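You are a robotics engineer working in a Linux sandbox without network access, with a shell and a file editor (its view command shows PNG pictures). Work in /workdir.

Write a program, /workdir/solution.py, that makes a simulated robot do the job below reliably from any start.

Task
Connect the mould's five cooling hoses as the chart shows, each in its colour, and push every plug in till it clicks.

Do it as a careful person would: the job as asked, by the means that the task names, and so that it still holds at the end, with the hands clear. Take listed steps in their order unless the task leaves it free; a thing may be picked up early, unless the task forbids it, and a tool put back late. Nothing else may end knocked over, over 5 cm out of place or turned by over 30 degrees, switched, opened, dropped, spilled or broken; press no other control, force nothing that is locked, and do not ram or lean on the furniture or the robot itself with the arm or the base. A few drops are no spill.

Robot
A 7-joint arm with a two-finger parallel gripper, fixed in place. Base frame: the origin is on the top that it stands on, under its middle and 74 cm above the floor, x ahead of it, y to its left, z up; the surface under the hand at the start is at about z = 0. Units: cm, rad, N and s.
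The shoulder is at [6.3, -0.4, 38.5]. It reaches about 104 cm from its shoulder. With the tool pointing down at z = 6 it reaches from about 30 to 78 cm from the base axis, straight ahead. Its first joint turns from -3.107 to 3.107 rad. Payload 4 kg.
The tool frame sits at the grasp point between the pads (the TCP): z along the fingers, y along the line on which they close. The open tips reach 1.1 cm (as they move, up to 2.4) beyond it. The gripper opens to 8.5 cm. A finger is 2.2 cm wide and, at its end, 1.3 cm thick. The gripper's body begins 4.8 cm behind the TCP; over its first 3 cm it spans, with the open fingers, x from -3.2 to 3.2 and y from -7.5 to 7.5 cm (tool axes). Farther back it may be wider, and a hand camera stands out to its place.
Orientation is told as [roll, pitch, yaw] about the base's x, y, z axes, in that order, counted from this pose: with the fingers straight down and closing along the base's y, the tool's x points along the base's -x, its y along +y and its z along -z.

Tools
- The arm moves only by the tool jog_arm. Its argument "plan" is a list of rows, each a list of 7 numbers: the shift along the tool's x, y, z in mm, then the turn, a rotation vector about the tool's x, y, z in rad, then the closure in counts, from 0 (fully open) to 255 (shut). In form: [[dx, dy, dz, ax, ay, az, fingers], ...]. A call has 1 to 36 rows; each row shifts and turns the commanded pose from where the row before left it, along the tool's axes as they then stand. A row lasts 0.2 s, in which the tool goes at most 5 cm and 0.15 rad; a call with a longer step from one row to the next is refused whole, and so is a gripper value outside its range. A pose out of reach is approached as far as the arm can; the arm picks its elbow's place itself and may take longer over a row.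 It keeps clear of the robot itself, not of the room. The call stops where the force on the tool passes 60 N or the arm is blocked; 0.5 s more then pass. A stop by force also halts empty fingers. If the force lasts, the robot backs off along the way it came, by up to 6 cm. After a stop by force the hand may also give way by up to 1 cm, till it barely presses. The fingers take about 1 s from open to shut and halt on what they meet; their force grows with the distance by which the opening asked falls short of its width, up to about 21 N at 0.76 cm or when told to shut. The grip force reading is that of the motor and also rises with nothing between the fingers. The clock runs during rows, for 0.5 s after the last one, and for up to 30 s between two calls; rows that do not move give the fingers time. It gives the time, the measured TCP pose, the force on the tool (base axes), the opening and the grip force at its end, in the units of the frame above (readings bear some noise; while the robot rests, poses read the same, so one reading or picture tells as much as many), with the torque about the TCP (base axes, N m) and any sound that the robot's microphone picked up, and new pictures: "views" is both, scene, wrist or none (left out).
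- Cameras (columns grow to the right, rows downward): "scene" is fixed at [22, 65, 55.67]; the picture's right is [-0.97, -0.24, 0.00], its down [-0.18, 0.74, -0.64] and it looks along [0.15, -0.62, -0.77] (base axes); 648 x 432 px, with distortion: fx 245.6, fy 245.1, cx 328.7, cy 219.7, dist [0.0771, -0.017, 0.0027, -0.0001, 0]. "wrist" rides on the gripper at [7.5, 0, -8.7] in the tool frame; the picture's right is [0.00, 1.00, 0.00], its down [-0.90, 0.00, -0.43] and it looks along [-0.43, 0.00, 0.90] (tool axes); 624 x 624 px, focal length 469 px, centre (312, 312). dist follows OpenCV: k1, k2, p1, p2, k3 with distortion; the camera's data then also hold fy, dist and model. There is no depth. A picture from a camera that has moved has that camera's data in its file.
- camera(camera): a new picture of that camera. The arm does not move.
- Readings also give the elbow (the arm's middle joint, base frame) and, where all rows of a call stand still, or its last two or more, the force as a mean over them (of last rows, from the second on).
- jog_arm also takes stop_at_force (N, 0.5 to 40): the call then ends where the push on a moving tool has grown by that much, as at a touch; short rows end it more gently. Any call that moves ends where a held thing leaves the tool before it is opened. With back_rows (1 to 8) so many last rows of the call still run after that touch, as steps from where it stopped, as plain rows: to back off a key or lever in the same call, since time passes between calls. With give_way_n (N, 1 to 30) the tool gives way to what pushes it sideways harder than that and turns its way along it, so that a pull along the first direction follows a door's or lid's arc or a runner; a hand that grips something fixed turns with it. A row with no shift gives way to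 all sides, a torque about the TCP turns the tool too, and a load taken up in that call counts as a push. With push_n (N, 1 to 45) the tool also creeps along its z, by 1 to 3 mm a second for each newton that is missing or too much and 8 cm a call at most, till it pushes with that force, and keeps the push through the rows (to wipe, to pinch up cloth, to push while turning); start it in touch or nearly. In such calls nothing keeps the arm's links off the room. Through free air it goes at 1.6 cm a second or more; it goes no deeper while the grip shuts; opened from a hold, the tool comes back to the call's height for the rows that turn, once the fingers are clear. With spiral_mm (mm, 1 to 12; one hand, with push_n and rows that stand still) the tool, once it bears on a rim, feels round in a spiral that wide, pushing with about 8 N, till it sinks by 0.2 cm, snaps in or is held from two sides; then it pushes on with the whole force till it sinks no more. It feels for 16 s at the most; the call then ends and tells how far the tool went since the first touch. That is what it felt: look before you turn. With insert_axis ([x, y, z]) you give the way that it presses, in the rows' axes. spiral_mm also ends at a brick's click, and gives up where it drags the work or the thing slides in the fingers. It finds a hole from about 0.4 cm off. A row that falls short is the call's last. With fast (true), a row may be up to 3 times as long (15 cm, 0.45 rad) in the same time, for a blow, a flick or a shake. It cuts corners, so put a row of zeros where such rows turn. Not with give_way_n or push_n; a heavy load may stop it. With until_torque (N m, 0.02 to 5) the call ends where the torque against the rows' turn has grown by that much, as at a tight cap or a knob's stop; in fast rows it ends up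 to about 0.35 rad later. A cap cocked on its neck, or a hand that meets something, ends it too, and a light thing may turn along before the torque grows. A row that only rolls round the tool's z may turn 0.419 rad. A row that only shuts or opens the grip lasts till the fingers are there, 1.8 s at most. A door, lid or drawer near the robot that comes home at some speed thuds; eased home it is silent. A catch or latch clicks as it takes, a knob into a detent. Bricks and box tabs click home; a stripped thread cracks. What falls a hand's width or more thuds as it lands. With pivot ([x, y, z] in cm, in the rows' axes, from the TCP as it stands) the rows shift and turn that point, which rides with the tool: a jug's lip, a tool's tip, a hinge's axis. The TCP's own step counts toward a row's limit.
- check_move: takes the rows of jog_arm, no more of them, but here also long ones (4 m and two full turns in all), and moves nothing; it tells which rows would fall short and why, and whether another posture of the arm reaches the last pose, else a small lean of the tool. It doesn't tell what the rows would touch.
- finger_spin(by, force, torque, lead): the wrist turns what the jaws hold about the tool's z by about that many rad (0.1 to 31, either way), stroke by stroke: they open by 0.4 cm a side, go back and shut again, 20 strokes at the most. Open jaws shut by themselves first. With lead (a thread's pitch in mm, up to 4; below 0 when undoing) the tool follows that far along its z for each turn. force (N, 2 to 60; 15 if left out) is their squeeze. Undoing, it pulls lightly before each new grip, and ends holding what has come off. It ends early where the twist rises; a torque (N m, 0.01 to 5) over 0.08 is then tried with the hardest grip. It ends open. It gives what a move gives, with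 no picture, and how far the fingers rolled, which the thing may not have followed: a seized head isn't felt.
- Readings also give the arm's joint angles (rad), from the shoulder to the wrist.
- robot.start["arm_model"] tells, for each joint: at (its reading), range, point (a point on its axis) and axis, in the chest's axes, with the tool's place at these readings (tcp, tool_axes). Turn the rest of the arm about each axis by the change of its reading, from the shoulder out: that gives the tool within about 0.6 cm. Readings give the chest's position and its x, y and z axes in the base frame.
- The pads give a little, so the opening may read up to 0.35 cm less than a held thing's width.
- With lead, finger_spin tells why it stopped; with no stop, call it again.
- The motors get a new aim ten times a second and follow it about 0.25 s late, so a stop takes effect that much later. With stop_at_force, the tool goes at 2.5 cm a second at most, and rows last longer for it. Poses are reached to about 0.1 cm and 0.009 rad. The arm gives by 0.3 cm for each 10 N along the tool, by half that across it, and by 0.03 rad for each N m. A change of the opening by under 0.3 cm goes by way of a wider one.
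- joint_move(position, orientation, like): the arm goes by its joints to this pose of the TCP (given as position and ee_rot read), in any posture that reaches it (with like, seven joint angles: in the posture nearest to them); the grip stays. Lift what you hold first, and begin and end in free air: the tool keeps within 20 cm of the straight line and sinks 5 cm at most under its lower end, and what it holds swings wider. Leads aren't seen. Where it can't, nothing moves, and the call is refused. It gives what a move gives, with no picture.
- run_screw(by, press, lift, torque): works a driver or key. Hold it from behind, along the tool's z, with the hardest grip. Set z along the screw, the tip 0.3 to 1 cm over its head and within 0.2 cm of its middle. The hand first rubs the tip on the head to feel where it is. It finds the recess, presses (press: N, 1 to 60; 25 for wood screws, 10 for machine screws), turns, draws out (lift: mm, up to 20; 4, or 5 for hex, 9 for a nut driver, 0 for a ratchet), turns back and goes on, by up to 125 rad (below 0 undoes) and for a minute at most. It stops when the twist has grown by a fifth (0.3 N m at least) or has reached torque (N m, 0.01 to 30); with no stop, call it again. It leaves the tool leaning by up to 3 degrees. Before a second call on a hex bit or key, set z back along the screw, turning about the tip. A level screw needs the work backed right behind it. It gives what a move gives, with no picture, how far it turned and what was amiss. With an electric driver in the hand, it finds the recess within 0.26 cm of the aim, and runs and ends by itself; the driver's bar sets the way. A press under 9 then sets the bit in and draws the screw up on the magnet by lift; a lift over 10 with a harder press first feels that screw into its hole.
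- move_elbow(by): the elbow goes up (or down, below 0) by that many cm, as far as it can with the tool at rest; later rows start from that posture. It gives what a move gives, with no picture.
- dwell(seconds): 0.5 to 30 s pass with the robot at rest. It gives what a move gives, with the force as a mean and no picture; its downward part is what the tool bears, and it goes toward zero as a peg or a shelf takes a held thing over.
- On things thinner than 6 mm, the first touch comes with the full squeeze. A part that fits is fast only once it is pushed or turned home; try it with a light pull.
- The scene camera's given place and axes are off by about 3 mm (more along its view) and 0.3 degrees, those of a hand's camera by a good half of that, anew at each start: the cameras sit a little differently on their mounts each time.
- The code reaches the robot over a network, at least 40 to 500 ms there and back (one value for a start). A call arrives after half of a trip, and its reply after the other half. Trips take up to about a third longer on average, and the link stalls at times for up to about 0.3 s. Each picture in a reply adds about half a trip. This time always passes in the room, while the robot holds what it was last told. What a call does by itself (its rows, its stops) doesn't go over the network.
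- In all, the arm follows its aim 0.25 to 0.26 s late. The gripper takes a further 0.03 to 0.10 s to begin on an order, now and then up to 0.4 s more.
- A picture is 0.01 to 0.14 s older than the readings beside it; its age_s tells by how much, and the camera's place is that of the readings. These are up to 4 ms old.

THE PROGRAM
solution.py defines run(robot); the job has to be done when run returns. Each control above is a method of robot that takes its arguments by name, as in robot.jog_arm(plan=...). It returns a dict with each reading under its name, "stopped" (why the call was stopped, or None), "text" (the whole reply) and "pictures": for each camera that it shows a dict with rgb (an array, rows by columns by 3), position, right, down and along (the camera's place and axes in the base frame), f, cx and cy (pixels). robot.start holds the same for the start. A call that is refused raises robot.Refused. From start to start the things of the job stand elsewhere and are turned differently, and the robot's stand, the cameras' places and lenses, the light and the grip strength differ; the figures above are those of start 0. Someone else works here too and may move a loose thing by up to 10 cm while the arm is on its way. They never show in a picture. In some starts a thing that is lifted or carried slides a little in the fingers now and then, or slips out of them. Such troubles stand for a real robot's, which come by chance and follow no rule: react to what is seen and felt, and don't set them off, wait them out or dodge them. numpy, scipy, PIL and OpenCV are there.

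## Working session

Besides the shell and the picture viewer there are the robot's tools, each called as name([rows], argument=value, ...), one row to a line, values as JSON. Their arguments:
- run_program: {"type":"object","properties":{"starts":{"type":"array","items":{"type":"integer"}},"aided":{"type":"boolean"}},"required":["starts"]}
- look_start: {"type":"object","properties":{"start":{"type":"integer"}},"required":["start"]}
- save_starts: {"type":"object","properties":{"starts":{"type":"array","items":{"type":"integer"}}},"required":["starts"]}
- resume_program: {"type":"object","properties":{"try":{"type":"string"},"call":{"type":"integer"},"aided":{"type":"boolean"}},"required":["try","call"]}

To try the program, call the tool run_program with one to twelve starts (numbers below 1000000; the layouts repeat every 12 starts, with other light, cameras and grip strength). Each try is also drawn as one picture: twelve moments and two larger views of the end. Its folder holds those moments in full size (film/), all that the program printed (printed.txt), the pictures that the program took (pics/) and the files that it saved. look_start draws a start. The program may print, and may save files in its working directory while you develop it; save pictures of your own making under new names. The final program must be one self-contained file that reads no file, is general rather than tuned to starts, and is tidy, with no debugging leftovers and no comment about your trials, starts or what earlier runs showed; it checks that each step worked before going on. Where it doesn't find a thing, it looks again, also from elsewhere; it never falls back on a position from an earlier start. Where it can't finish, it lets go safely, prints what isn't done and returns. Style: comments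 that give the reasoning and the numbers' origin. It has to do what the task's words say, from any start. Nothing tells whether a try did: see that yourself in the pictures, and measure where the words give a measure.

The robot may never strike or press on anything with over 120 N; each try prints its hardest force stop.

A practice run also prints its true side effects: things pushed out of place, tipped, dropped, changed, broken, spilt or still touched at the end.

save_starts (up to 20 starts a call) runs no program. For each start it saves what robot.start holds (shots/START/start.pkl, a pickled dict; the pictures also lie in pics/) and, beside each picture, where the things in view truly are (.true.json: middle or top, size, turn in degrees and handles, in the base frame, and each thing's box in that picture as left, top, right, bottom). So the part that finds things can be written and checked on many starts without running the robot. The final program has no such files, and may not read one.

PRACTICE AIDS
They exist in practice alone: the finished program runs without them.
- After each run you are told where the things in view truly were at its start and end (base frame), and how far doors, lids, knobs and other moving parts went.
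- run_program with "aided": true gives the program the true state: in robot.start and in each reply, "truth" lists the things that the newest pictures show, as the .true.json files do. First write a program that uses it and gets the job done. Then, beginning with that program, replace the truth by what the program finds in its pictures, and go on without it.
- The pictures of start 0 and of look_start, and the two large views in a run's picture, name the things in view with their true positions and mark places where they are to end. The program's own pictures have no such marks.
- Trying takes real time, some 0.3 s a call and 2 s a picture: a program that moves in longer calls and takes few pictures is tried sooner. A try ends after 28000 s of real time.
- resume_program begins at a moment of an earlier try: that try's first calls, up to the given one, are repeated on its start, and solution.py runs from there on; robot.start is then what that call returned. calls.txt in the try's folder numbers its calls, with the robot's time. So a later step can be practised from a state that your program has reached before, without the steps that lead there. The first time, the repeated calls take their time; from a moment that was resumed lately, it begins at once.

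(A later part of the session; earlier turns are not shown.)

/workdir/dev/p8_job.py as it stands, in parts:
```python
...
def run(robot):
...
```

run_program(starts=[180,181,182,183,184,185,186,187,188,189,190,191])

```text
start 180: the program ran to its end; ended at 1092 s after 509 calls; force stops 0; side effects: none; picture: runs/052_start180/film.png
truly, at the start (base frame, cm): blue hose middle [38.4, 35.4, 0.8]; hose plug middle [61.6, 36.7, 0.8], turned 137.0 degrees; hose plug middle [16.4, 28.3, 1.5], turned -86.0 degrees; red hose middle [34.2, 33.9, 0.5]; hose plug middle [61.7, 32.8, 0.8], turned 160.0 degrees; hose plug middle [6.9, 36.7, 0.8], turned 174.0 degrees; blue hose middle [31.4, 28.6, 0.5]; hose plug middle [54.9, 28.8, 0.8], turned 7.0 degrees; hose plug middle [7.9, 28.9, 0.8], turned -7.0 degrees; black hose middle [36.4, 19.0, 0.5]; hose plug middle [51.9, 18.6, 0.8], turned 5.0 degrees; hose plug middle [20.9, 20.1, 0.8], turned -5.0 degrees; red hose middle [40.8, 21.1, 0.5]; hose plug middle [68.2, 17.8, 0.8], turned 143.0 degrees; hose plug middle [13.5, 24.3, 0.8], turned 180.0 degrees
truly, at the end (base frame, cm): blue hose middle [38.5, 8.1, 21.8]; hose plug middle [50.5, 8.2, 11.6], turned -120.0 degrees; hose plug middle [27.8, 8.2, 9.1], turned 45.0 degrees; red hose middle [33.0, 8.0, 24.0]; hose plug middle [44.5, 8.2, 11.6], turned 29.0 degrees; hose plug middle [22.2, 8.2, 9.1], turned 106.0 degrees; blue hose middle [35.6, 12.4, 22.3]; hose plug middle [44.5, 13.8, 11.6], turned -105.0 degrees; hose plug middle [27.8, 13.8, 9.1], turned 106.0 degrees; black hose middle [53.2, 14.1, 20.1]; hose plug middle [50.5, 13.9, 11.6], turned -4.0 degrees; hose plug middle [55.5, 13.8, 11.6], turned 76.0 degrees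; red hose middle [38.4, 11.7, 22.2]; hose plug middle [55.5, 8.2, 11.6], turned -90.0 degrees; hose plug middle [22.2, 13.8, 9.1], turned 36.0 degrees

start 181: the program ran to its end; ended at 1354 s after 590 calls; force stops 0; side effects: none; picture: runs/052_start181/film.png
truly, at the start (base frame, cm): blue hose middle [23.8, 63.5, 0.5]; hose plug middle [42.3, 77.8, 0.8], turned -151.0 degrees; hose plug middle [5.2, 49.3, 0.8], turned -151.0 degrees; red hose middle [15.7, 47.2, 1.0]; hose plug middle [25.4, 72.5, 1.0], turned -101.0 degrees; hose plug middle [0.8, 24.4, 0.8], turned 46.0 degrees; blue hose middle [19.8, 58.1, 0.8]; hose plug middle [32.3, 78.0, 0.8], turned 38.0 degrees; hose plug middle [6.1, 39.2, 0.8], turned 47.0 degrees; black hose middle [26.1, 48.1, 0.5]; hose plug middle [36.1, 60.0, 0.8], turned 113.0 degrees; hose plug middle [15.9, 36.4, 0.8], turned 47.0 degrees; red hose middle [21.1, 48.5, 0.7]; hose plug middle [41.6, 66.7, 0.8], turned 47.0 degrees; hose plug middle [-0.9, 32.0, 0.8], turned 39.0 degrees; hose chart middle [63.1, 45.4, 13.3], turned -122.0 degrees
truly, at the end (base frame, cm): blue hose middle [26.5, 38.2, 22.4]; hose plug middle [32.3, 44.8, 11.6], turned 1.0 degrees; hose plug middle [20.5, 32.9, 9.1], turned 150.0 degrees; red hose middle [30.4, 38.2, 22.5]; hose plug middle [44.1, 48.6, 11.6], turned -151.0 degrees; hose plug middle [16.6, 29.0, 9.1], turned -160.0 degrees; blue hose middle [31.4, 37.3, 21.7]; hose plug middle [24.4, 29.0, 9.1], turned -5.0 degrees; hose plug middle [40.5, 45.1, 11.6], turned 15.0 degrees; black hose middle [38.4, 51.2, 20.1]; hose plug middle [36.5, 49.1, 11.6], turned -30.0 degrees; hose plug middle [40.1, 52.5, 11.6], turned -178.0 degrees; red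 hose middle [28.5, 32.4, 24.0]; hose plug middle [36.3, 40.8, 11.6], turned 70.0 degrees; hose plug middle [20.5, 25.0, 9.1], turned 150.0 degrees

start 182: the program ran to its end; ended at 1121 s after 502 calls; force stops 0; side effects: none; picture: runs/052_start182/film.png
truly, at the start (base frame, cm): blue hose middle [52.5, 45.8, 0.5]; hose plug middle [76.0, 46.8, 0.8], turned 178.0 degrees; hose plug middle [29.0, 45.2, 0.8], turned -167.0 degrees; red hose middle [56.5, 37.5, 0.5]; hose plug middle [83.6, 32.7, 0.8], turned 67.0 degrees; hose plug middle [29.3, 40.2, 0.8], turned 21.0 degrees; blue hose middle [45.4, 34.9, 0.7]; hose plug middle [68.5, 38.9, 0.8], turned -175.0 degrees; hose plug middle [22.3, 31.1, 0.8], turned -14.0 degrees; black hose middle [47.2, 29.4, 0.5]; hose plug middle [62.7, 29.3, 0.8], turned 0.0 degrees; hose plug middle [31.7, 29.4, 0.8], turned 1.0 degrees; red hose middle [55.9, 32.5, 0.7]; hose plug middle [83.3, 30.8, 0.8], turned 80.0 degrees; hose plug middle [28.7, 36.1, 0.8], turned 169.0 degrees
truly, at the end (base frame, cm): blue hose middle [45.8, 23.7, 22.4]; hose plug middle [54.5, 23.8, 11.6], turned -21.0 degrees; hose plug middle [37.8, 23.8, 9.1], turned 105.0 degrees; red hose middle [48.4, 21.1, 22.2]; hose plug middle [65.5, 18.2, 11.6], turned -71.0 degrees; hose plug middle [32.2, 23.8, 9.1], turned -30.0 degrees; blue hose middle [48.5, 18.4, 21.8]; hose plug middle [60.5, 18.2, 11.6], turned -91.0 degrees; hose plug middle [37.8, 18.3, 9.1], turned 21.0 degrees; black hose middle [62.7, 24.4, 20.1]; hose plug middle [60.5, 23.9, 11.6], turned 123.0 degrees; hose plug middle [65.5, 23.8, 11.6], turned -44.0 degrees; red hose middle [42.9, 18.7, 24.0]; hose plug middle [32.2, 18.2,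 9.1], turned 90.0 degrees; hose plug middle [54.5, 18.2, 11.6], turned 118.0 degrees

start 183: the program ran to its end; ended at 1208 s after 514 calls; force stops 0; side effects: hs blue hose2 a on the floor; hs blue hose2 b on the floor; picture: runs/052_start183/film.png
truly, at the start (base frame, cm): blue hose middle [28.1, 44.4, 0.5]; hose plug middle [44.6, 61.1, 0.8], turned -139.0 degrees; hose plug middle [11.3, 27.9, 0.8], turned -124.0 degrees; red hose middle [39.0, 48.6, 0.5]; hose plug middle [59.1, 67.5, 0.8], turned -151.0 degrees; hose plug middle [18.6, 30.2, 0.8], turned -135.0 degrees; blue hose middle [38.0, 29.4, 0.5]; hose plug middle [55.4, 45.2, 0.8], turned 58.0 degrees; hose plug middle [20.3, 13.9, 0.8], turned -87.0 degrees; black hose middle [46.3, 38.2, 1.0]; hose plug middle [54.8, 51.1, 0.8], turned 50.0 degrees; hose plug middle [36.4, 26.3, 0.9], turned -132.0 degrees; red hose middle [45.4, 43.7, 0.5]; hose plug middle [63.8, 64.1, 0.8], turned 123.0 degrees; hose plug middle [26.4, 23.8, 0.8], turned 61.0 degrees; hose chart middle [85.3, 26.1, 13.3], turned -145.0 degrees
truly, at the end (base frame, cm): blue hose middle [49.9, 25.7, 21.7]; hose plug middle [58.2, 34.4, 11.6], turned -61.0 degrees; hose plug middle [42.1, 18.4, 9.1], turned 24.0 degrees; red hose middle [45.4, 23.0, 24.0]; hose plug middle [38.2, 14.4, 9.1], turned 76.0 degrees; hose plug middle [54.0, 30.2, 11.6], turned -180.0 degrees; blue hose middle [40.9, 55.5, -73.4]; black hose middle [55.8, 40.5, 20.1]; hose plug middle [57.8, 41.9, 11.6], turned 76.0 degrees; hose plug middle [54.2, 38.4, 11.6], turned 105.0 degrees; red hose middle [48.0, 27.6, 22.3]; hose plug middle [61.7, 38.0, 11.6], turned -46.0 degrees; hose plug middle [34.3, 18.4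, 9.1], turned 92.0 degrees
Looking again: the next hose isn't to be seen.
Looking again: the next hose isn't to be seen.
Giving up: the next hose isn't to be seen.
Not done: the blue hose from A to 6.

start 184: the program ran to its end; ended at 1468 s after 559 calls; force stops 0; side effects: none; picture: runs/052_start184/film.png
truly, at the start (base frame, cm): blue hose middle [19.0, 61.3, 0.5]; hose plug middle [35.5, 78.1, 0.8], turned -139.0 degrees; hose plug middle [2.3, 44.8, 0.8], turned -124.0 degrees; red hose middle [16.8, 53.9, 0.5]; hose plug middle [36.1, 73.5, 0.8], turned -146.0 degrees; hose plug middle [-2.8, 34.6, 0.8], turned -133.0 degrees; blue hose middle [29.4, 55.4, 0.8]; hose plug middle [48.2, 69.3, 0.8], turned 42.0 degrees; hose plug middle [9.8, 42.5, 0.8], turned 39.0 degrees; black hose middle [30.0, 52.9, 0.5]; hose plug middle [38.7, 65.7, 0.8], turned 61.0 degrees; hose plug middle [20.1, 40.9, 0.8], turned 46.0 degrees; red hose middle [26.9, 54.0, 0.5]; hose plug middle [45.1, 74.6, 0.8], turned 55.0 degrees; hose plug middle [8.5, 33.7, 0.8], turned 34.0 degrees; hose chart middle [62.1, 40.9, 13.3], turned -149.0 degrees
truly, at the end (base frame, cm): blue hose middle [29.5, 42.2, 22.3]; hose plug middle [35.9, 48.3, 11.6], turned 89.0 degrees; hose plug middle [24.0, 36.5, 9.1], turned 136.0 degrees; red hose middle [30.6, 35.9, 24.2]; hose plug middle [39.8, 44.3, 11.7], turned 11.0 degrees; hose plug middle [24.0, 28.6, 9.2], turned 163.0 degrees; blue hose middle [37.0, 39.4, 21.6]; hose plug middle [44.1, 48.6, 11.6], turned 70.0 degrees; hose plug middle [28.0, 32.5, 9.1], turned 135.0 degrees; black hose middle [42.0, 53.7, 20.1]; hose plug middle [43.7, 56.1, 11.6], turned 1.0 degrees; hose plug middle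 [40.1, 52.5, 11.6], turned 99.0 degrees; red hose middle [33.5, 42.1, 22.2]; hose plug middle [47.6, 52.1, 11.6], turned -32.0 degrees; hose plug middle [20.1, 32.5, 9.1], turned -1.0 degrees
Looking again: a hose lies on the hand.

start 185: the program ran to its end; ended at 1332 s after 525 calls; force stops 0; side effects: none; picture: runs/052_start185/film.png
truly, at the start (base frame, cm): blue hose middle [26.7, 48.5, 0.5]; hose plug middle [43.1, 65.3, 0.8], turned -139.0 degrees; hose plug middle [10.0, 32.0, 0.8], turned -124.0 degrees; red hose middle [35.0, 39.4, 1.0]; hose plug middle [49.5, 62.7, 0.8], turned 52.0 degrees; hose plug middle [18.7, 17.4, 0.8], turned 48.0 degrees; blue hose middle [40.5, 42.3, 0.7]; hose plug middle [59.3, 56.1, 0.8], turned 87.0 degrees; hose plug middle [19.3, 32.6, 0.8], turned 18.0 degrees; black hose middle [41.0, 39.2, 1.0]; hose plug middle [51.2, 51.0, 0.8], turned 142.0 degrees; hose plug middle [30.8, 27.6, 0.8], turned -44.0 degrees; red hose middle [37.4, 41.2, 0.5]; hose plug middle [56.3, 61.0, 0.8], turned 87.0 degrees; hose plug middle [16.1, 23.9, 0.8], turned 28.0 degrees; hose chart middle [77.6, 39.8, 13.3], turned -117.0 degrees
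truly, at the end (base frame, cm): blue hose middle [43.0, 25.6, 21.8]; hose plug middle [51.1, 34.4, 11.6], turned -61.0 degrees; hose plug middle [35.1, 18.4, 9.1], turned 105.0 degrees; red hose middle [39.0, 21.8, 24.0]; hose plug middle [46.9, 30.2, 11.6], turned 77.0 degrees; hose plug middle [31.1, 14.4, 9.1], turned 135.0 degrees; blue hose middle [36.3, 28.5, 22.3]; hose plug middle [31.1, 22.3, 9.1], turned 51.0 degrees; hose plug middle [42.9, 34.1, 11.6], turned 135.0 degrees; black hose middle [48.6, 40.4, 20.1]; hose plug middle [47.2, 38.4, 11.6], turned -133.0 degrees; hose plug middle [50.7, 41.9, 11.6], turned -59.0 degrees; red hose middle [40.6, 27.6, 22.3]; hose plug middle [54.7, 37.9, 11.6], turned -64.0 degrees; hose plug middle [27.1, 18.4, 9.1], turned 76.0 degrees

start 186: the program ran to its end; ended at 1357 s after 587 calls; force stops 0; side effects: none; picture: runs/052_start186/film.png
truly, at the start (base frame, cm): blue hose middle [13.8, 48.6, 0.5]; hose plug middle [29.7, 65.9, 0.8], turned -137.0 degrees; hose plug middle [-2.4, 31.5, 0.8], turned -121.0 degrees; red hose middle [12.8, 43.4, 0.5]; hose plug middle [31.9, 63.2, 0.8], turned -150.0 degrees; hose plug middle [-6.7, 24.0, 0.8], turned -132.0 degrees; blue hose middle [17.0, 42.4, 0.5]; hose plug middle [33.5, 59.2, 0.8], turned 62.0 degrees; hose plug middle [0.2, 25.9, 0.8], turned -117.0 degrees; black hose middle [22.4, 41.2, 1.0]; hose plug middle [34.7, 50.4, 0.8], turned 37.0 degrees; hose plug middle [8.4, 34.7, 1.4], turned 137.0 degrees; red hose middle [24.8, 44.4, 0.5]; hose plug middle [42.5, 65.5, 0.8], turned -163.0 degrees; hose plug middle [7.0, 23.4, 0.8], turned -116.0 degrees
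truly, at the end (base frame, cm): blue hose middle [32.6, 29.6, 21.8]; hose plug middle [40.5, 38.0, 11.6], turned 74.0 degrees; hose plug middle [24.5, 21.9, 9.1], turned 158.0 degrees; red hose middle [27.1, 26.7, 23.9]; hose plug middle [36.3, 33.7, 11.6], turned -59.0 degrees; hose plug middle [20.5, 17.9, 9.1], turned -44.0 degrees; blue hose middle [27.1, 30.3, 22.3]; hose plug middle [32.3, 37.7, 11.6], turned -60.0 degrees; hose plug middle [20.5, 25.9, 9.1], turned 163.0 degrees; black hose middle [38.3, 44.1, 20.1]; hose plug middle [36.6, 42.0, 11.6], turned -92.0 degrees; hose plug middle [40.1, 45.5, 11.6], turned -120.0 degrees; red hose middle [29.1, 32.1, 22.2]; hose plug middle [44.1, 41.5, 11.6], turned -166.0 degrees; hose plug middle [16.6, 21.9, 9.1], turned 2.0 degrees

start 187: the program ran to its end; ended at 1354 s after 594 calls; force stops 0; side effects: none; picture: runs/052_start187/film.png
truly, at the start (base frame, cm): blue hose middle [23.2, 64.5, 0.5]; hose plug middle [40.4, 80.6, 0.8], turned -142.0 degrees; hose plug middle [5.8, 48.7, 0.8], turned -122.0 degrees; red hose middle [18.6, 47.5, 0.9]; hose plug middle [41.6, 61.4, 1.1], turned 170.0 degrees; hose plug middle [0.0, 27.7, 0.8], turned -42.0 degrees; blue hose middle [20.5, 51.3, 0.8]; hose plug middle [37.6, 67.2, 0.8], turned 64.0 degrees; hose plug middle [1.5, 37.7, 0.8], turned 61.0 degrees; black hose middle [26.5, 47.5, 0.5]; hose plug middle [37.0, 58.8, 0.8], turned -89.0 degrees; hose plug middle [15.7, 36.3, 0.8], turned 46.0 degrees; red hose middle [23.8, 47.9, 0.5]; hose plug middle [41.3, 69.2, 0.8], turned 93.0 degrees; hose plug middle [6.0, 26.9, 0.8], turned 11.0 degrees
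truly, at the end (base frame, cm): blue hose middle [36.3, 40.1, 21.8]; hose plug middle [44.0, 48.6, 11.6], turned 15.0 degrees; hose plug middle [28.0, 32.5, 9.1], turned 166.0 degrees; red hose middle [30.6, 35.1, 23.9]; hose plug middle [39.8, 44.3, 11.7], turned -37.0 degrees; hose plug middle [24.0, 28.5, 9.1], turned 61.0 degrees; blue hose middle [29.1, 42.0, 22.4]; hose plug middle [35.9, 48.3, 11.6], turned -160.0 degrees; hose plug middle [24.0, 36.5, 9.1], turned 15.0 degrees; black hose middle [41.4, 54.5, 20.0]; hose plug middle [40.1, 52.6, 11.6], turned 130.0 degrees; hose plug middle [43.7, 56.1, 11.6], turned 58.0 degrees; red hose middle [33.3, 42.2, 22.2]; hose plug middle [47.6, 52.1, 11.6], turned -31.0 degrees; hose plug middle [20.1, 32.5, 9.1], turned 1.0 degrees

start 188: the program ran to its end; ended at 1460 s after 587 calls; force stops 0; side effects: none; picture: runs/052_start188/film.png
truly, at the start (base frame, cm): blue hose middle [53.8, -23.5, 0.5]; hose plug middle [69.5, -40.8, 0.8], turned 123.0 degrees; hose plug middle [39.9, -4.7, 0.8], turned 125.0 degrees; red hose middle [42.0, -13.3, 0.7]; hose plug middle [64.9, -27.7, 0.8], turned 157.0 degrees; hose plug middle [23.5, 6.6, 0.8], turned -157.0 degrees; blue hose middle [36.6, -13.9, 0.5]; hose plug middle [54.4, -29.4, 0.8], turned 134.0 degrees; hose plug middle [19.1, 1.8, 0.8], turned 151.0 degrees; black hose middle [36.9, -22.7, 0.9]; hose plug middle [46.1, -35.2, 0.8], turned -59.0 degrees; hose plug middle [26.9, -10.9, 0.9], turned 133.0 degrees; red hose middle [36.7, -21.1, 0.5]; hose plug middle [57.4, -38.8, 0.8], turned 119.0 degrees; hose plug middle [14.6, -4.9, 0.8], turned 173.0 degrees
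truly, at the end (base frame, cm): blue hose middle [29.5, -31.9, 21.8]; hose plug middle [38.0, -40.5, 11.6], turned -165.0 degrees; hose plug middle [21.9, -24.4, 9.1], turned -24.0 degrees; red hose middle [25.2, -27.8, 24.0]; hose plug middle [33.8, -36.3, 11.6], turned -164.0 degrees; hose plug middle [18.0, -20.5, 9.1], turned -30.0 degrees; blue hose middle [30.5, -26.8, 22.3]; hose plug middle [37.7, -32.3, 11.6], turned -149.0 degrees; hose plug middle [25.9, -20.5, 9.1], turned 64.0 degrees; black hose middle [43.9, -38.5, 20.1]; hose plug middle [42.0, -36.5, 11.6], turned -142.0 degrees; hose plug middle [45.5, -40.1, 11.6], turned 91.0 degrees; red hose middle [32.3, -29.3, 22.1]; hose plug middle [41.5, -44.0, 11.6], turned -142.0 degrees; hose plug middle [22.0, -16.5, 9.1], turned -74.0 degrees

start 189: the program ran to its end; ended at 1302 s after 523 calls; force stops 0; side effects: none; picture: runs/052_start189/film.png
truly, at the start (base frame, cm): blue hose middle [61.3, -32.3, 0.5]; hose plug middle [79.1, -47.7, 0.8], turned 134.0 degrees; hose plug middle [43.8, -16.6, 0.8], turned 151.0 degrees; red hose middle [46.8, -21.4, 0.5]; hose plug middle [65.6, -41.4, 0.8], turned 118.0 degrees; hose plug middle [28.4, -1.0, 0.8], turned 136.0 degrees; blue hose middle [41.9, -30.3, 0.5]; hose plug middle [61.5, -43.2, 0.8], turned 142.0 degrees; hose plug middle [22.4, -17.1, 0.8], turned 159.0 degrees; black hose middle [48.2, -43.7, 0.5]; hose plug middle [39.1, -31.1, 0.8], turned -59.0 degrees; red hose middle [48.6, -30.6, 0.5]; hose plug middle [69.6, -48.4, 0.8], turned 125.0 degrees; hose plug middle [28.0, -12.4, 0.8], turned 142.0 degrees
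truly, at the end (base frame, cm): blue hose middle [35.9, -36.5, 22.2]; hose plug middle [29.4, -31.1, 9.1], turned -148.0 degrees; hose plug middle [41.2, -43.0, 11.6], turned 75.0 degrees; red hose middle [34.6, -40.8, 22.3]; hose plug middle [45.1, -54.6, 11.6], turned -136.0 degrees; hose plug middle [25.5, -27.1, 9.1], turned -15.0 degrees; blue hose middle [33.2, -43.0, 21.8]; hose plug middle [41.6, -51.1, 11.6], turned -74.0 degrees; hose plug middle [25.5, -35.0, 9.1], turned 61.0 degrees; black hose middle [47.8, -44.2, 0.5]; hose plug middle [58.0, -56.0, 0.9], turned -10.0 degrees; hose plug middle [36.7, -33.3, 0.8], turned 164.0 degrees; red hose middle [29.0, -38.9, 24.0]; hose plug middle [37.3, -46.8, 11.6], turned -16.0 degrees; hose plug middle [21.5, -31.1, 9.1], turned 45.0 degrees
Looking again: the hose is caught.
Looking again: the hose is caught.
Looking again: no plug can be reached.
Looking again: no plug can be reached.
Giving up: no plug can be reached.
Not done: the black hose from 4 to 1.

start 190: the program ran to its end; ended at 1035 s after 479 calls; force stops 0; side effects: none; picture: runs/052_start190/film.png
truly, at the start (base frame, cm): blue hose middle [61.9, 25.0, 0.5]; hose plug middle [85.4, 25.2, 0.8], turned 176.0 degrees; hose plug middle [38.4, 25.2, 0.8], turned -169.0 degrees; red hose middle [43.7, 22.2, 0.5]; hose plug middle [71.2, 21.9, 0.8], turned 166.0 degrees; hose plug middle [16.2, 23.1, 0.8], turned -179.0 degrees; blue hose middle [47.0, 18.0, 0.5]; hose plug middle [70.5, 18.2, 0.8], turned 176.0 degrees; hose plug middle [23.5, 18.2, 0.8], turned -170.0 degrees; black hose middle [59.5, 13.1, 0.5]; hose plug middle [74.9, 14.7, 0.8], turned 9.0 degrees; hose plug middle [44.0, 12.4, 0.8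], turned -2.0 degrees; red hose middle [49.5, 11.2, 0.5]; hose plug middle [76.9, 12.8, 0.8], turned 166.0 degrees; hose plug middle [22.0, 11.1, 0.8], turned 176.0 degrees
truly, at the end (base frame, cm): blue hose middle [45.8, 3.3, 22.3]; hose plug middle [54.5, 3.8, 11.6], turned -8.0 degrees; hose plug middle [37.8, 3.8, 9.1], turned 106.0 degrees; red hose middle [42.5, -1.6, 24.0]; hose plug middle [54.5, -1.8, 11.6], turned -107.0 degrees; hose plug middle [32.2, -1.8, 9.1], turned 30.0 degrees; blue hose middle [48.5, -2.3, 21.8]; hose plug middle [37.8, -1.7, 9.1], turned 62.0 degrees; black hose middle [63.0, 3.5, 20.0]; hose plug middle [65.5, 3.7, 11.6], turned -47.0 degrees; hose plug middle [60.5, 3.9, 11.6], turned 14.0 degrees; red hose middle [48.7, 0.2, 22.2]; hose plug middle [65.5, -1.8, 11.6], turned -33.0 degrees; hose plug middle [32.2, 3.8, 9.1], turned 103.0 degrees

start 191: the program ran to its end; ended at 1181 s after 555 calls; force stops 0; side effects: none; picture: runs/052_start191/film.png
truly, at the start (base frame, cm): blue hose middle [56.6, -10.0, 0.5]; hose plug middle [33.0, -10.0, 0.8], turned -4.0 degrees; hose plug middle [80.1, -10.4, 0.8], turned 10.0 degrees; red hose middle [52.4, 3.2, 0.5]; hose plug middle [24.9, 3.4, 0.8], turned -25.0 degrees; hose plug middle [79.8, 3.8, 0.8], turned -3.0 degrees; blue hose middle [46.1, 7.3, 5.9]; hose plug middle [60.5, -7.6, 0.9], turned 57.0 degrees; black hose middle [53.4, 6.4, 0.5]; hose plug middle [37.9, 7.1, 0.8], turned 179.0 degrees; hose plug middle [68.9, 5.5, 0.8], turned 176.0 degrees; red hose middle [45.3, -1.2, 0.5]; hose plug middle [18.6, -6.8, 0.8], turned 2.0 degrees; hose plug middle [72.6, 0.2, 0.8], turned 4.0 degrees
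truly, at the end (base frame, cm): blue hose middle [56.2, 17.5, 21.8]; hose plug middle [44.5, 16.8, 11.6], turned 144.0 degrees; hose plug middle [67.2, 16.8, 9.1], turned -75.0 degrees; red hose middle [56.9, 14.4, 22.2]; hose plug middle [39.5, 16.8, 11.6], turned 83.0 degrees; hose plug middle [72.9, 11.2, 9.1], turned -146.0 degrees; blue hose middle [59.3, 10.8, 22.4]; hose plug middle [50.5, 11.2, 11.6], turned -105.0 degrees; hose plug middle [67.2, 11.2, 9.1], turned -27.0 degrees; black hose middle [41.6, 11.4, 20.2]; hose plug middle [39.5, 11.2, 11.6], turned 133.0 degrees; hose plug middle [44.5, 11.2, 11.6], turned -75.0 degrees; red hose middle [61.9, 16.1, 24.0]; hose plug middle [72.9, 16.8, 9.1], turned 163.0 degrees; hose plug middle [50.5, 16.8, 11.6], turned -60.0 degrees
```

```bash
cd /workdir; ls runs/052_start183 runs/052_start183/film; ls runs/052_start183/pics | wc -l; head -30 runs/052_start183/calls.txt | cut -c1-200; ls dev
```

```text
runs/052_start183:
calls.txt
film
film.png
pics
printed.txt
solution.py

runs/052_start183/film:
00_0s.png
01_41s.png
02_87s.png
03_127s.png
04_193s.png
05_277s.png
06_396s.png
07_559s.png
08_777s.png
09_908s.png
10_1065s.png
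11_1208s.png
192
1 1.1 s jog_arm
2 4.0 s joint_move
3 6.2 s joint_move
4 7.5 s joint_move
5 7.8 s camera
6 10.1 s joint_move
7 12.5 s joint_move
8 13.7 s joint_move
9 14.0 s camera
10 17.5 s joint_move
11 19.9 s joint_move
12 20.1 s camera
13 22.5 s joint_move
14 24.9 s joint_move
15 25.9 s joint_move
16 26.2 s camera
17 30.3 s joint_move
18 32.9 s joint_move
19 33.1 s camera
20 35.5 s joint_move
21 37.9 s joint_move
22 40.6 s joint_move
23 42.2 s joint_move
24 42.5 s camera
25 47.9 s joint_move
26 51.3 s joint_move
27 54.2 s joint_move
28 57.3 s joint_move
29 59.8 s joint_move
30 60.0 s camera
base0.py
chk.py
cl.sh
crop.py
dbg.py
e1.py
e2.py
e3.py
e4.py
e5.py
e6.py
e7.py
e8.py
e9.py
ed.py
exp.py
fake.py
falls.pkl
kin.py
lg.sh
mk.sh
mont.py
o.py
off.py
p1_geom.py
p2_arm.py
p3_view.py
p4_plug.py
p5_hold.py
p6_station.py
p7_plan.py
p8_job.py
rp.py
sm.sh
st.py
station.pkl
strip.py
sv.py
t1.py
t10.py
t11.py
t12.py
t13.py
t14.py
t15.py
t16.py
t17.py
t18.py
t19.py
t2.py
t20.py
t21.py
t22.py
t23.py
t24.py
t25.py
t26.py
t27.py
t28.py
t3.py
t4.py
t5.py
t6.py
t7.py
t8.py
t9.py
u.py
x1.py
```

View /workdir/runs/052_start183/film.png

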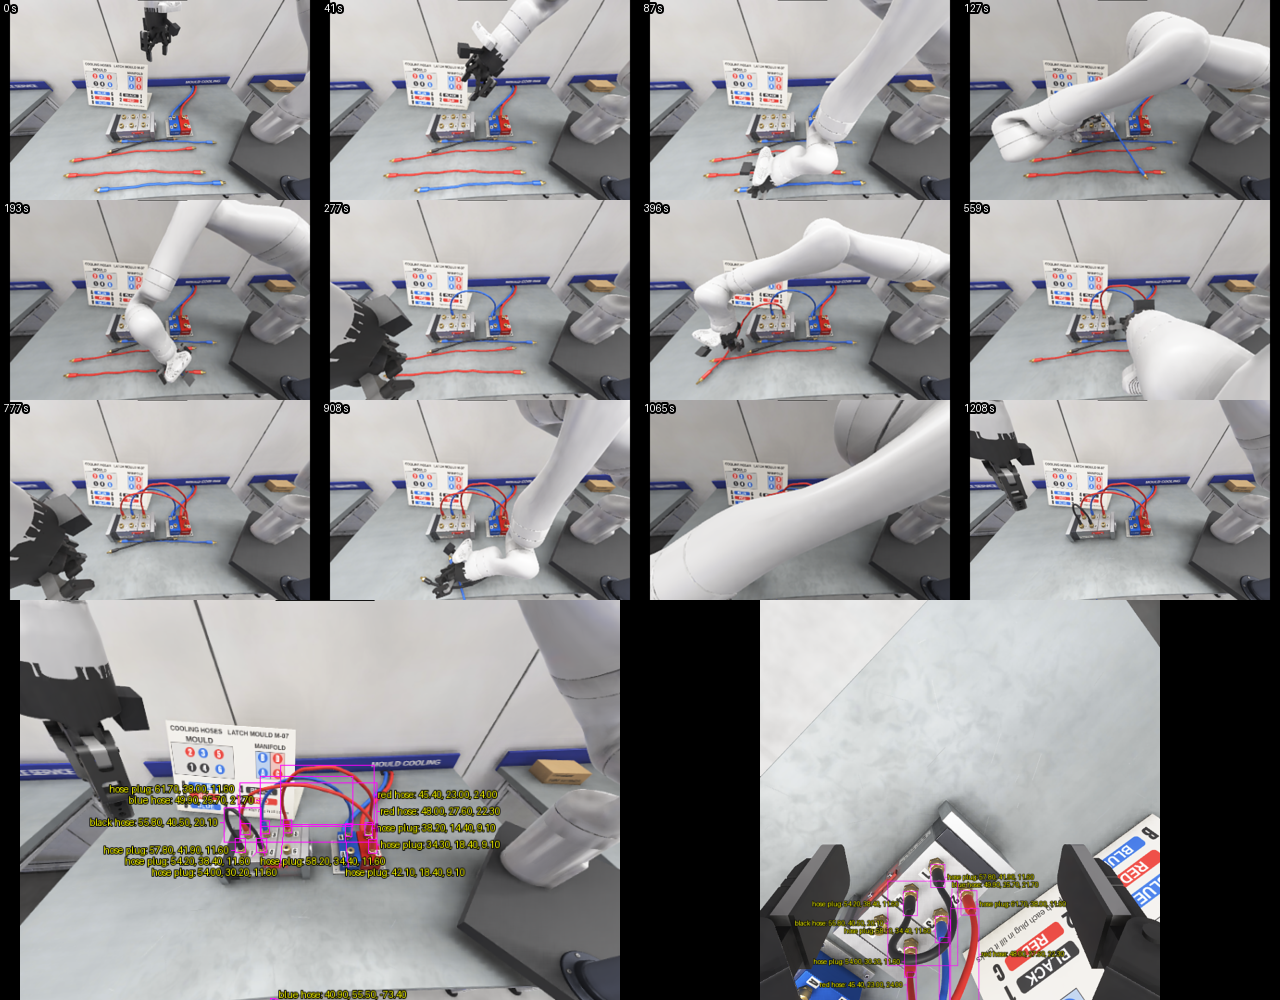

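```bash
cd /workdir; awk '$2>740 && $2<1000' runs/052_start183/calls.txt | awk '{printf "%s:%s:%s ", $1,$2,substr($4,1,3)}'; echo; ls runs/052_start183/pics | sed -n '1,6p;110,192p' | tr '\n' ' '; cat runs/052_start183/pics/$(ls runs/052_start183/pics | grep json | sed -n 60p); cat dev/mont.py; cat dev/rp.py
```

```text
304:741.6:jog 305:744.7:joi 306:746.4:joi 307:748.4:jog 308:748.6:cam 309:751.0:joi 310:753.5:joi 311:754.8:joi 312:755.0:cam 313:758.6:joi 314:760.9:joi 315:761.1:cam 316:763.6:joi 317:765.9:joi 318:767.0:joi 319:767.3:cam 320:777.3:jog 321:779.1:joi 322:781.2:joi 323:783.2:joi 324:785.4:joi 325:787.8:jog 326:790.6:jog 327:792.1:jog 328:795.0:jog 329:798.4:jog 330:799.6:joi 331:802.8:jog 332:803.8:joi 333:806.9:jog 334:808.0:joi 335:811.0:jog 336:812.0:joi 337:814.6:jog 338:815.7:joi 339:818.0:jog 340:819.0:joi 341:821.1:jog 342:822.2:joi 343:825.0:jog 344:826.0:joi 345:828.0:jog 346:837.1:jog 347:840.3:jog 348:841.5:jog 349:843.1:jog 350:852.7:jog 351:855.9:joi 352:857.3:joi 353:859.1:jog 354:859.4:cam 355:862.4:joi 356:862.7:cam 357:865.6:joi 358:867.5:joi 359:867.7:cam 360:870.5:joi 361:872.5:joi 362:872.8:cam 363:877.9:joi 364:879.7:joi 365:880.0:cam 366:883.0:joi 367:884.8:joi 368:885.1:cam 369:887.6:joi 370:889.6:joi 371:889.9:cam 372:897.2:jog 373:899.4:joi 374:902.2:joi 375:905.6:joi 376:907.7:joi 377:908.0:cam 378:911.2:joi 379:912.9:joi 380:913.1:cam 381:915.9:jog 382:918.7:jog 383:919.9:jog 384:921.3:jog 385:925.8:jog 386:932.7:joi 387:935.8:joi 388:938.6:dwe 389:942.8:joi 390:943.1:cam 391:945.2:jog 392:946.5:jog 393:947.6:jog 394:951.4:jog 395:956.3:jog 396:958.1:jog 397:961.9:jog 398:963.6:jog 399:965.2:jog 400:970.0:jog 401:979.6:jog 402:982.8:joi 403:985.0:joi 404:986.7:jog 405:987.0:cam 406:989.3:joi 407:991.2:joi 408:993.5:joi 409:995.3:joi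 410:997.1:joi 411:999.3:joi 
000_scene.json 000_scene.png 000_wrist.json 000_wrist.png 006_wrist.json 006_wrist.png 366_wrist.png 403_wrist.json 403_wrist.png 406_wrist.json 406_wrist.png 409_wrist.json 409_wrist.png 412_wrist.json 412_wrist.png 415_wrist.json 415_wrist.png 418_wrist.json 418_wrist.png 421_wrist.json 421_wrist.png 427_wrist.json 427_wrist.png 431_wrist.json 431_wrist.png 441_wrist.json 441_wrist.png 457_wrist.json 457_wrist.png 467_wrist.json 467_wrist.png 471_wrist.json 471_wrist.png 473_wrist.json 473_wrist.png 476_wrist.json 476_wrist.png 479_wrist.json 479_wrist.png 482_wrist.json 482_wrist.png 487_wrist.json 487_wrist.png 490_wrist.json 490_wrist.png 498_wrist.json 498_wrist.png 512_wrist.json 512_wrist.png 514_wrist.json 514_wrist.png 517_wrist.json 517_wrist.png 521_wrist.json 521_wrist.png 524_wrist.json 524_wrist.png 527_wrist.json 527_wrist.png 530_wrist.json 530_wrist.png 532_wrist.json 532_wrist.png 535_wrist.json 535_wrist.png 538_wrist.json 538_wrist.png 541_wrist.json 541_wrist.png 544_wrist.json 544_wrist.png 547_wrist.json 547_wrist.png 550_wrist.json 550_wrist.png 552_wrist.json 552_wrist.png 555_wrist.json 555_wrist.png 558_wrist.json 558_wrist.png 561_wrist.json 561_wrist.png 564_wrist.json 564_wrist.png 567_wrist.json 567_wrist.png 570_wrist.json 570_wrist.png {"position": [16.4, 24.75, 56.03], "right": [0.7077, 0.7054, 0.0397], "down": [0.6821, -0.6967, 0.2223], "along": [0.1845, -0.1303, -0.9741], "f": 469.0, "cx": 312.0, "cy": 312.0, "age_s": 0.017}import sys,cv2,numpy as np
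out=sys.argv[1]; cols=int(sys.argv[2]); size=int(sys.argv[3]); ims=[]
for f in sys.argv[4:]:
    im=cv2.imread(f); h,w=im.shape[:2]; im=cv2.resize(im,(size,int(size*h/w)),interpolation=cv2.INTER_AREA)
    cv2.putText(im,f.split('/')[-1][:14],(4,16),0,0.5,(0,255,255),1); ims.append(im)
H=max(i.shape[0] for i in ims); ims=[np.pad(i,((0,H-i.shape[0]),(0,0),(0,0))) for i in ims]
while len(ims)%cols: ims.append(np.zeros_like(ims[0]))
cv2.imwrite(out,np.vstack([np.hstack(ims[i:i+cols]) for i in range(0,len(ims),cols)]))
# rp.py run start first_ids survey_ids home : rebuild a survey and the choice from a try's pictures (no log needed)
exec(open('/workdir/dev/fake.py').read())
import sys
def rebuild(run, n, ids, home, first=None):
    d = run_dir(run, n); s = dict(start_dict(n))
    files = sorted(glob.glob(d + '/pics/*wrist.png'), key=lambda f: int(os.path.basename(f).split('_')[0]))
    num = dict(zip([0] + [int(l.split()[0]) for l in open(d + '/calls.txt') if 'camera' in l], files))
    rb = Fake(s, s['joint angles']); job = Job(rb); st = job.station
    V = lambda i: View(loadpic(num[i]), st.mount, 8.5)
    early = first or list(num)[1:8]
    pose = max((sight_station(V(i)) for i in [0] + early[:3]), key=lambda x: x[1])[0]
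    man = (*(pose[:2] + MANIFOLD_U * heading(pose[2])[:2]), pose[2]); st.furnish(pose, man)
    views = [V(i) for i in early]
    for v in views: v.hide_behind(st.blocks.boxes)
    error, *poses, sockets, fitting = calibrate(views, sight_block(views, MOULD, pose), sight_block(views, MANIFOLD, man))
    st.mount.error, st.sockets = error, sockets; st.furnish(*poses)
    st.read(views, []); st.home = set(home); views = [V(i) for i in ids]
    st.read(views, [])
    pic = loadpic(num[ids[-1]]); ax = np.column_stack([pic['right'], pic['down'], pic['along']]); R = Rotation.from_matrix(ax @ st.mount.axes.T).as_matrix()
    q = st.arm.kin.postures((pic['position'] - R @ st.mount.place)[None], R[None])[0]
    if len(q): rb.q = q[st.arm.kin.strain(q).argmin()]; job.arm.read(rb.reply())
    return job, views
def overlay(job, views, name='a.png', size=480, cols=4):
    ims = []
    for v in views:
        im = (np.clip(v.rgb, 0, 1) * 255).astype(np.uint8).copy()
        for i, h in enumerate(job.station.hoses):
            col = [(0, 255, 0), (255, 255, 0), (255, 0, 255), (0, 255, 255), (255, 255, 255)][i % 5]
            cv2.polylines(im, [np.int32(v.project(h.line) * 8)], False, col, 1, cv2.LINE_AA, 3)
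        ims.append(cv2.resize(im, (size, size), interpolation=cv2.INTER_AREA))
    save(name, ims, cols)
DEBUG['t'] = 0
if len(sys.argv) > 3:
    job, views = rebuild(int(sys.argv[1]), int(sys.argv[2]), [int(x) for x in sys.argv[3].split(',')], sys.argv[4] if len(sys.argv) > 4 else '')
    overlay(job, views); st = job.station
    print('edge', st.edge, [(h.colour, np.round(st.covered(h), 0)) for h in st.hoses])
    move = job.chooser.choose(); print(type(move).__name__, move.hose.colour, st.local(move.hold.p))
```

View /workdir/runs/052_start183/film/09_908s.png

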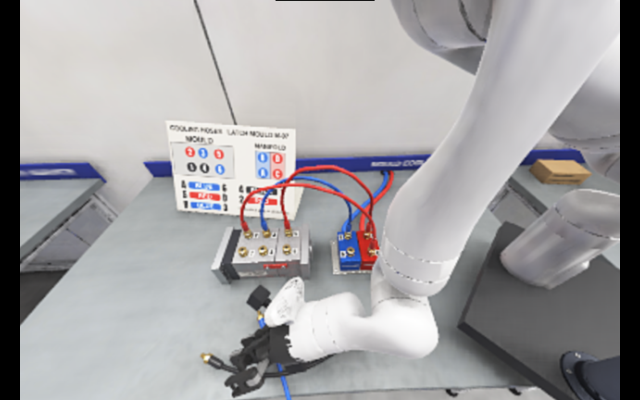

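```bash
cd /workdir; cat > /tmp/m.py <<'EOF'
import sys,glob,os,subprocess
d=sys.argv[1]; ids=[int(x) for x in sys.argv[2].split(',')]
files = sorted(glob.glob(d + '/pics/*wrist.png'), key=lambda f: int(os.path.basename(f).split('_')[0]))
num = dict(zip([0] + [int(l.split()[0]) for l in open(d + '/calls.txt') if 'camera' in l], files))
subprocess.run(['python3','dev/mont.py','v/a.png',sys.argv[3],sys.argv[4]]+[num[i] for i in ids])
EOF
python3 /tmp/m.py runs/052_start183 308,312,315,319,354,356,359,362,365,368,371,377 4 400; cat dev/fake.py | head -60
```

```text
exec(open('/workdir/dev/off.py').read())
import traceback
class Fake:
    class Refused(Exception): pass
    def __init__(s, start, q):
        s.start = start; s.kin = Kinematics(start); s.q = np.array(q); s.op = 8.5; s.trail = []; s.n = 0
    def reply(s, **k):
        p, R = s.kin.forward(s.q)[:2]; s.n += 1
        return {'position': p, 'ee_rot': Rotation.from_matrix(R @ FINGERS_DOWN).as_euler('xyz'), 'joint angles': s.q, 'opening': s.op, 'wrist_force': [0, 0, 0], 'stopped': None, 'time': 0, **k}
    def joint_move(s, position, orientation, like):
        R = Rotation.from_euler('xyz', orientation).as_matrix() @ FINGERS_DOWN
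        q = s.kin.solve(np.array([position]), R[None], np.array([like]), 10)[0][0]
        s.trail += list(np.linspace(s.q, q, 8)); s.q = q; return s.reply()
    def dwell(s, seconds): return s.reply()
    def jog_arm(s, plan, **o):
        p, R = s.kin.forward(s.q)[:2]
        for r in plan:
            p = p + R @ np.array(r[:3]) / 10; R = R @ spin(r[3:6]); s.q = s.kin.solve(p[None], R[None], s.q[None], 6)[0][0]; s.trail.append(s.q)
        s.op = max(1.47, 8.55 * (1 - plan[-1][6] / 255)); return s.reply()
def run_dir(run, n): return '/workdir/runs/%03d_start%d' % (run, n)
def start_dict(n):
    return pickle.load(open(f'/workdir/shots/{n if os.path.exists(f"/workdir/shots/{n}") else n % 12}/start.pkl', 'rb'))
def job_at(run, n, k):
    d = pickle.load(open(run_dir(run, n) + '/survey%02d.pkl' % k, 'rb'))
    rb = Fake(start_dict(n), d['q']); job = Job(rb); st = job.station; job.arm.read(rb.reply())
    S = d['sockets']; o, ax, yaw = d['frame']; m = np.mean([S[x] for x in 'ABCD'], 0); e = S['A'] - S['C'] + S['B'] - S['D']
    st.furnish(np.r_[o[:2], yaw], np.r_[m[:2], math.atan2(e[1], e[0])]); st.sockets = S; st.mount.error = d['error']
    st.hoses = [Hose(h[0], [Plug(**p) for p in h[1]], *h[2:]) for h in d['hoses']]
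    name = None
    for l in open(run_dir(run, n) + '/log.txt'):
        if l.startswith('CONNECT'): name = l.split()[3]
        if l.startswith(('  push', '  poke')) and 'snap' in l: st.home.add(name)
        if l.startswith('survey %d ' % k): break
    st.home = d.get('home', st.home); st.edge = d.get('edge', 26.5); job.d = d
    st.pile(views_at(run, n, d, st.mount, st.blocks.boxes))
    return job
_pics = {}
def views_at(run, n, d, mount, blocks, opening=8.5, after=0):
    if (run, n) not in _pics:
        fs = sorted(glob.glob(run_dir(run, n) + '/pics/*wrist.json'), key=lambda f: int(os.path.basename(f).split('_')[0]))
        _pics[run, n] = fs, np.array([json.load(open(f))['position'] for f in fs]), np.array([json.load(open(f)).get('age_s', 0) for f in fs])
    fs, P, A = _pics[run, n]; out = []
    for k, e in enumerate(d['eyes']):
        far = norm(P - e[:3]) + (np.abs(A - d['ages'][k]) if d.get('ages') and d['ages'][k] is not None else 0)
        i = far.argmin(); v = View(loadpic(fs[i]), mount, opening); v.hide_behind(blocks); v.file = fs[i]; out.append(v)
    return out
```

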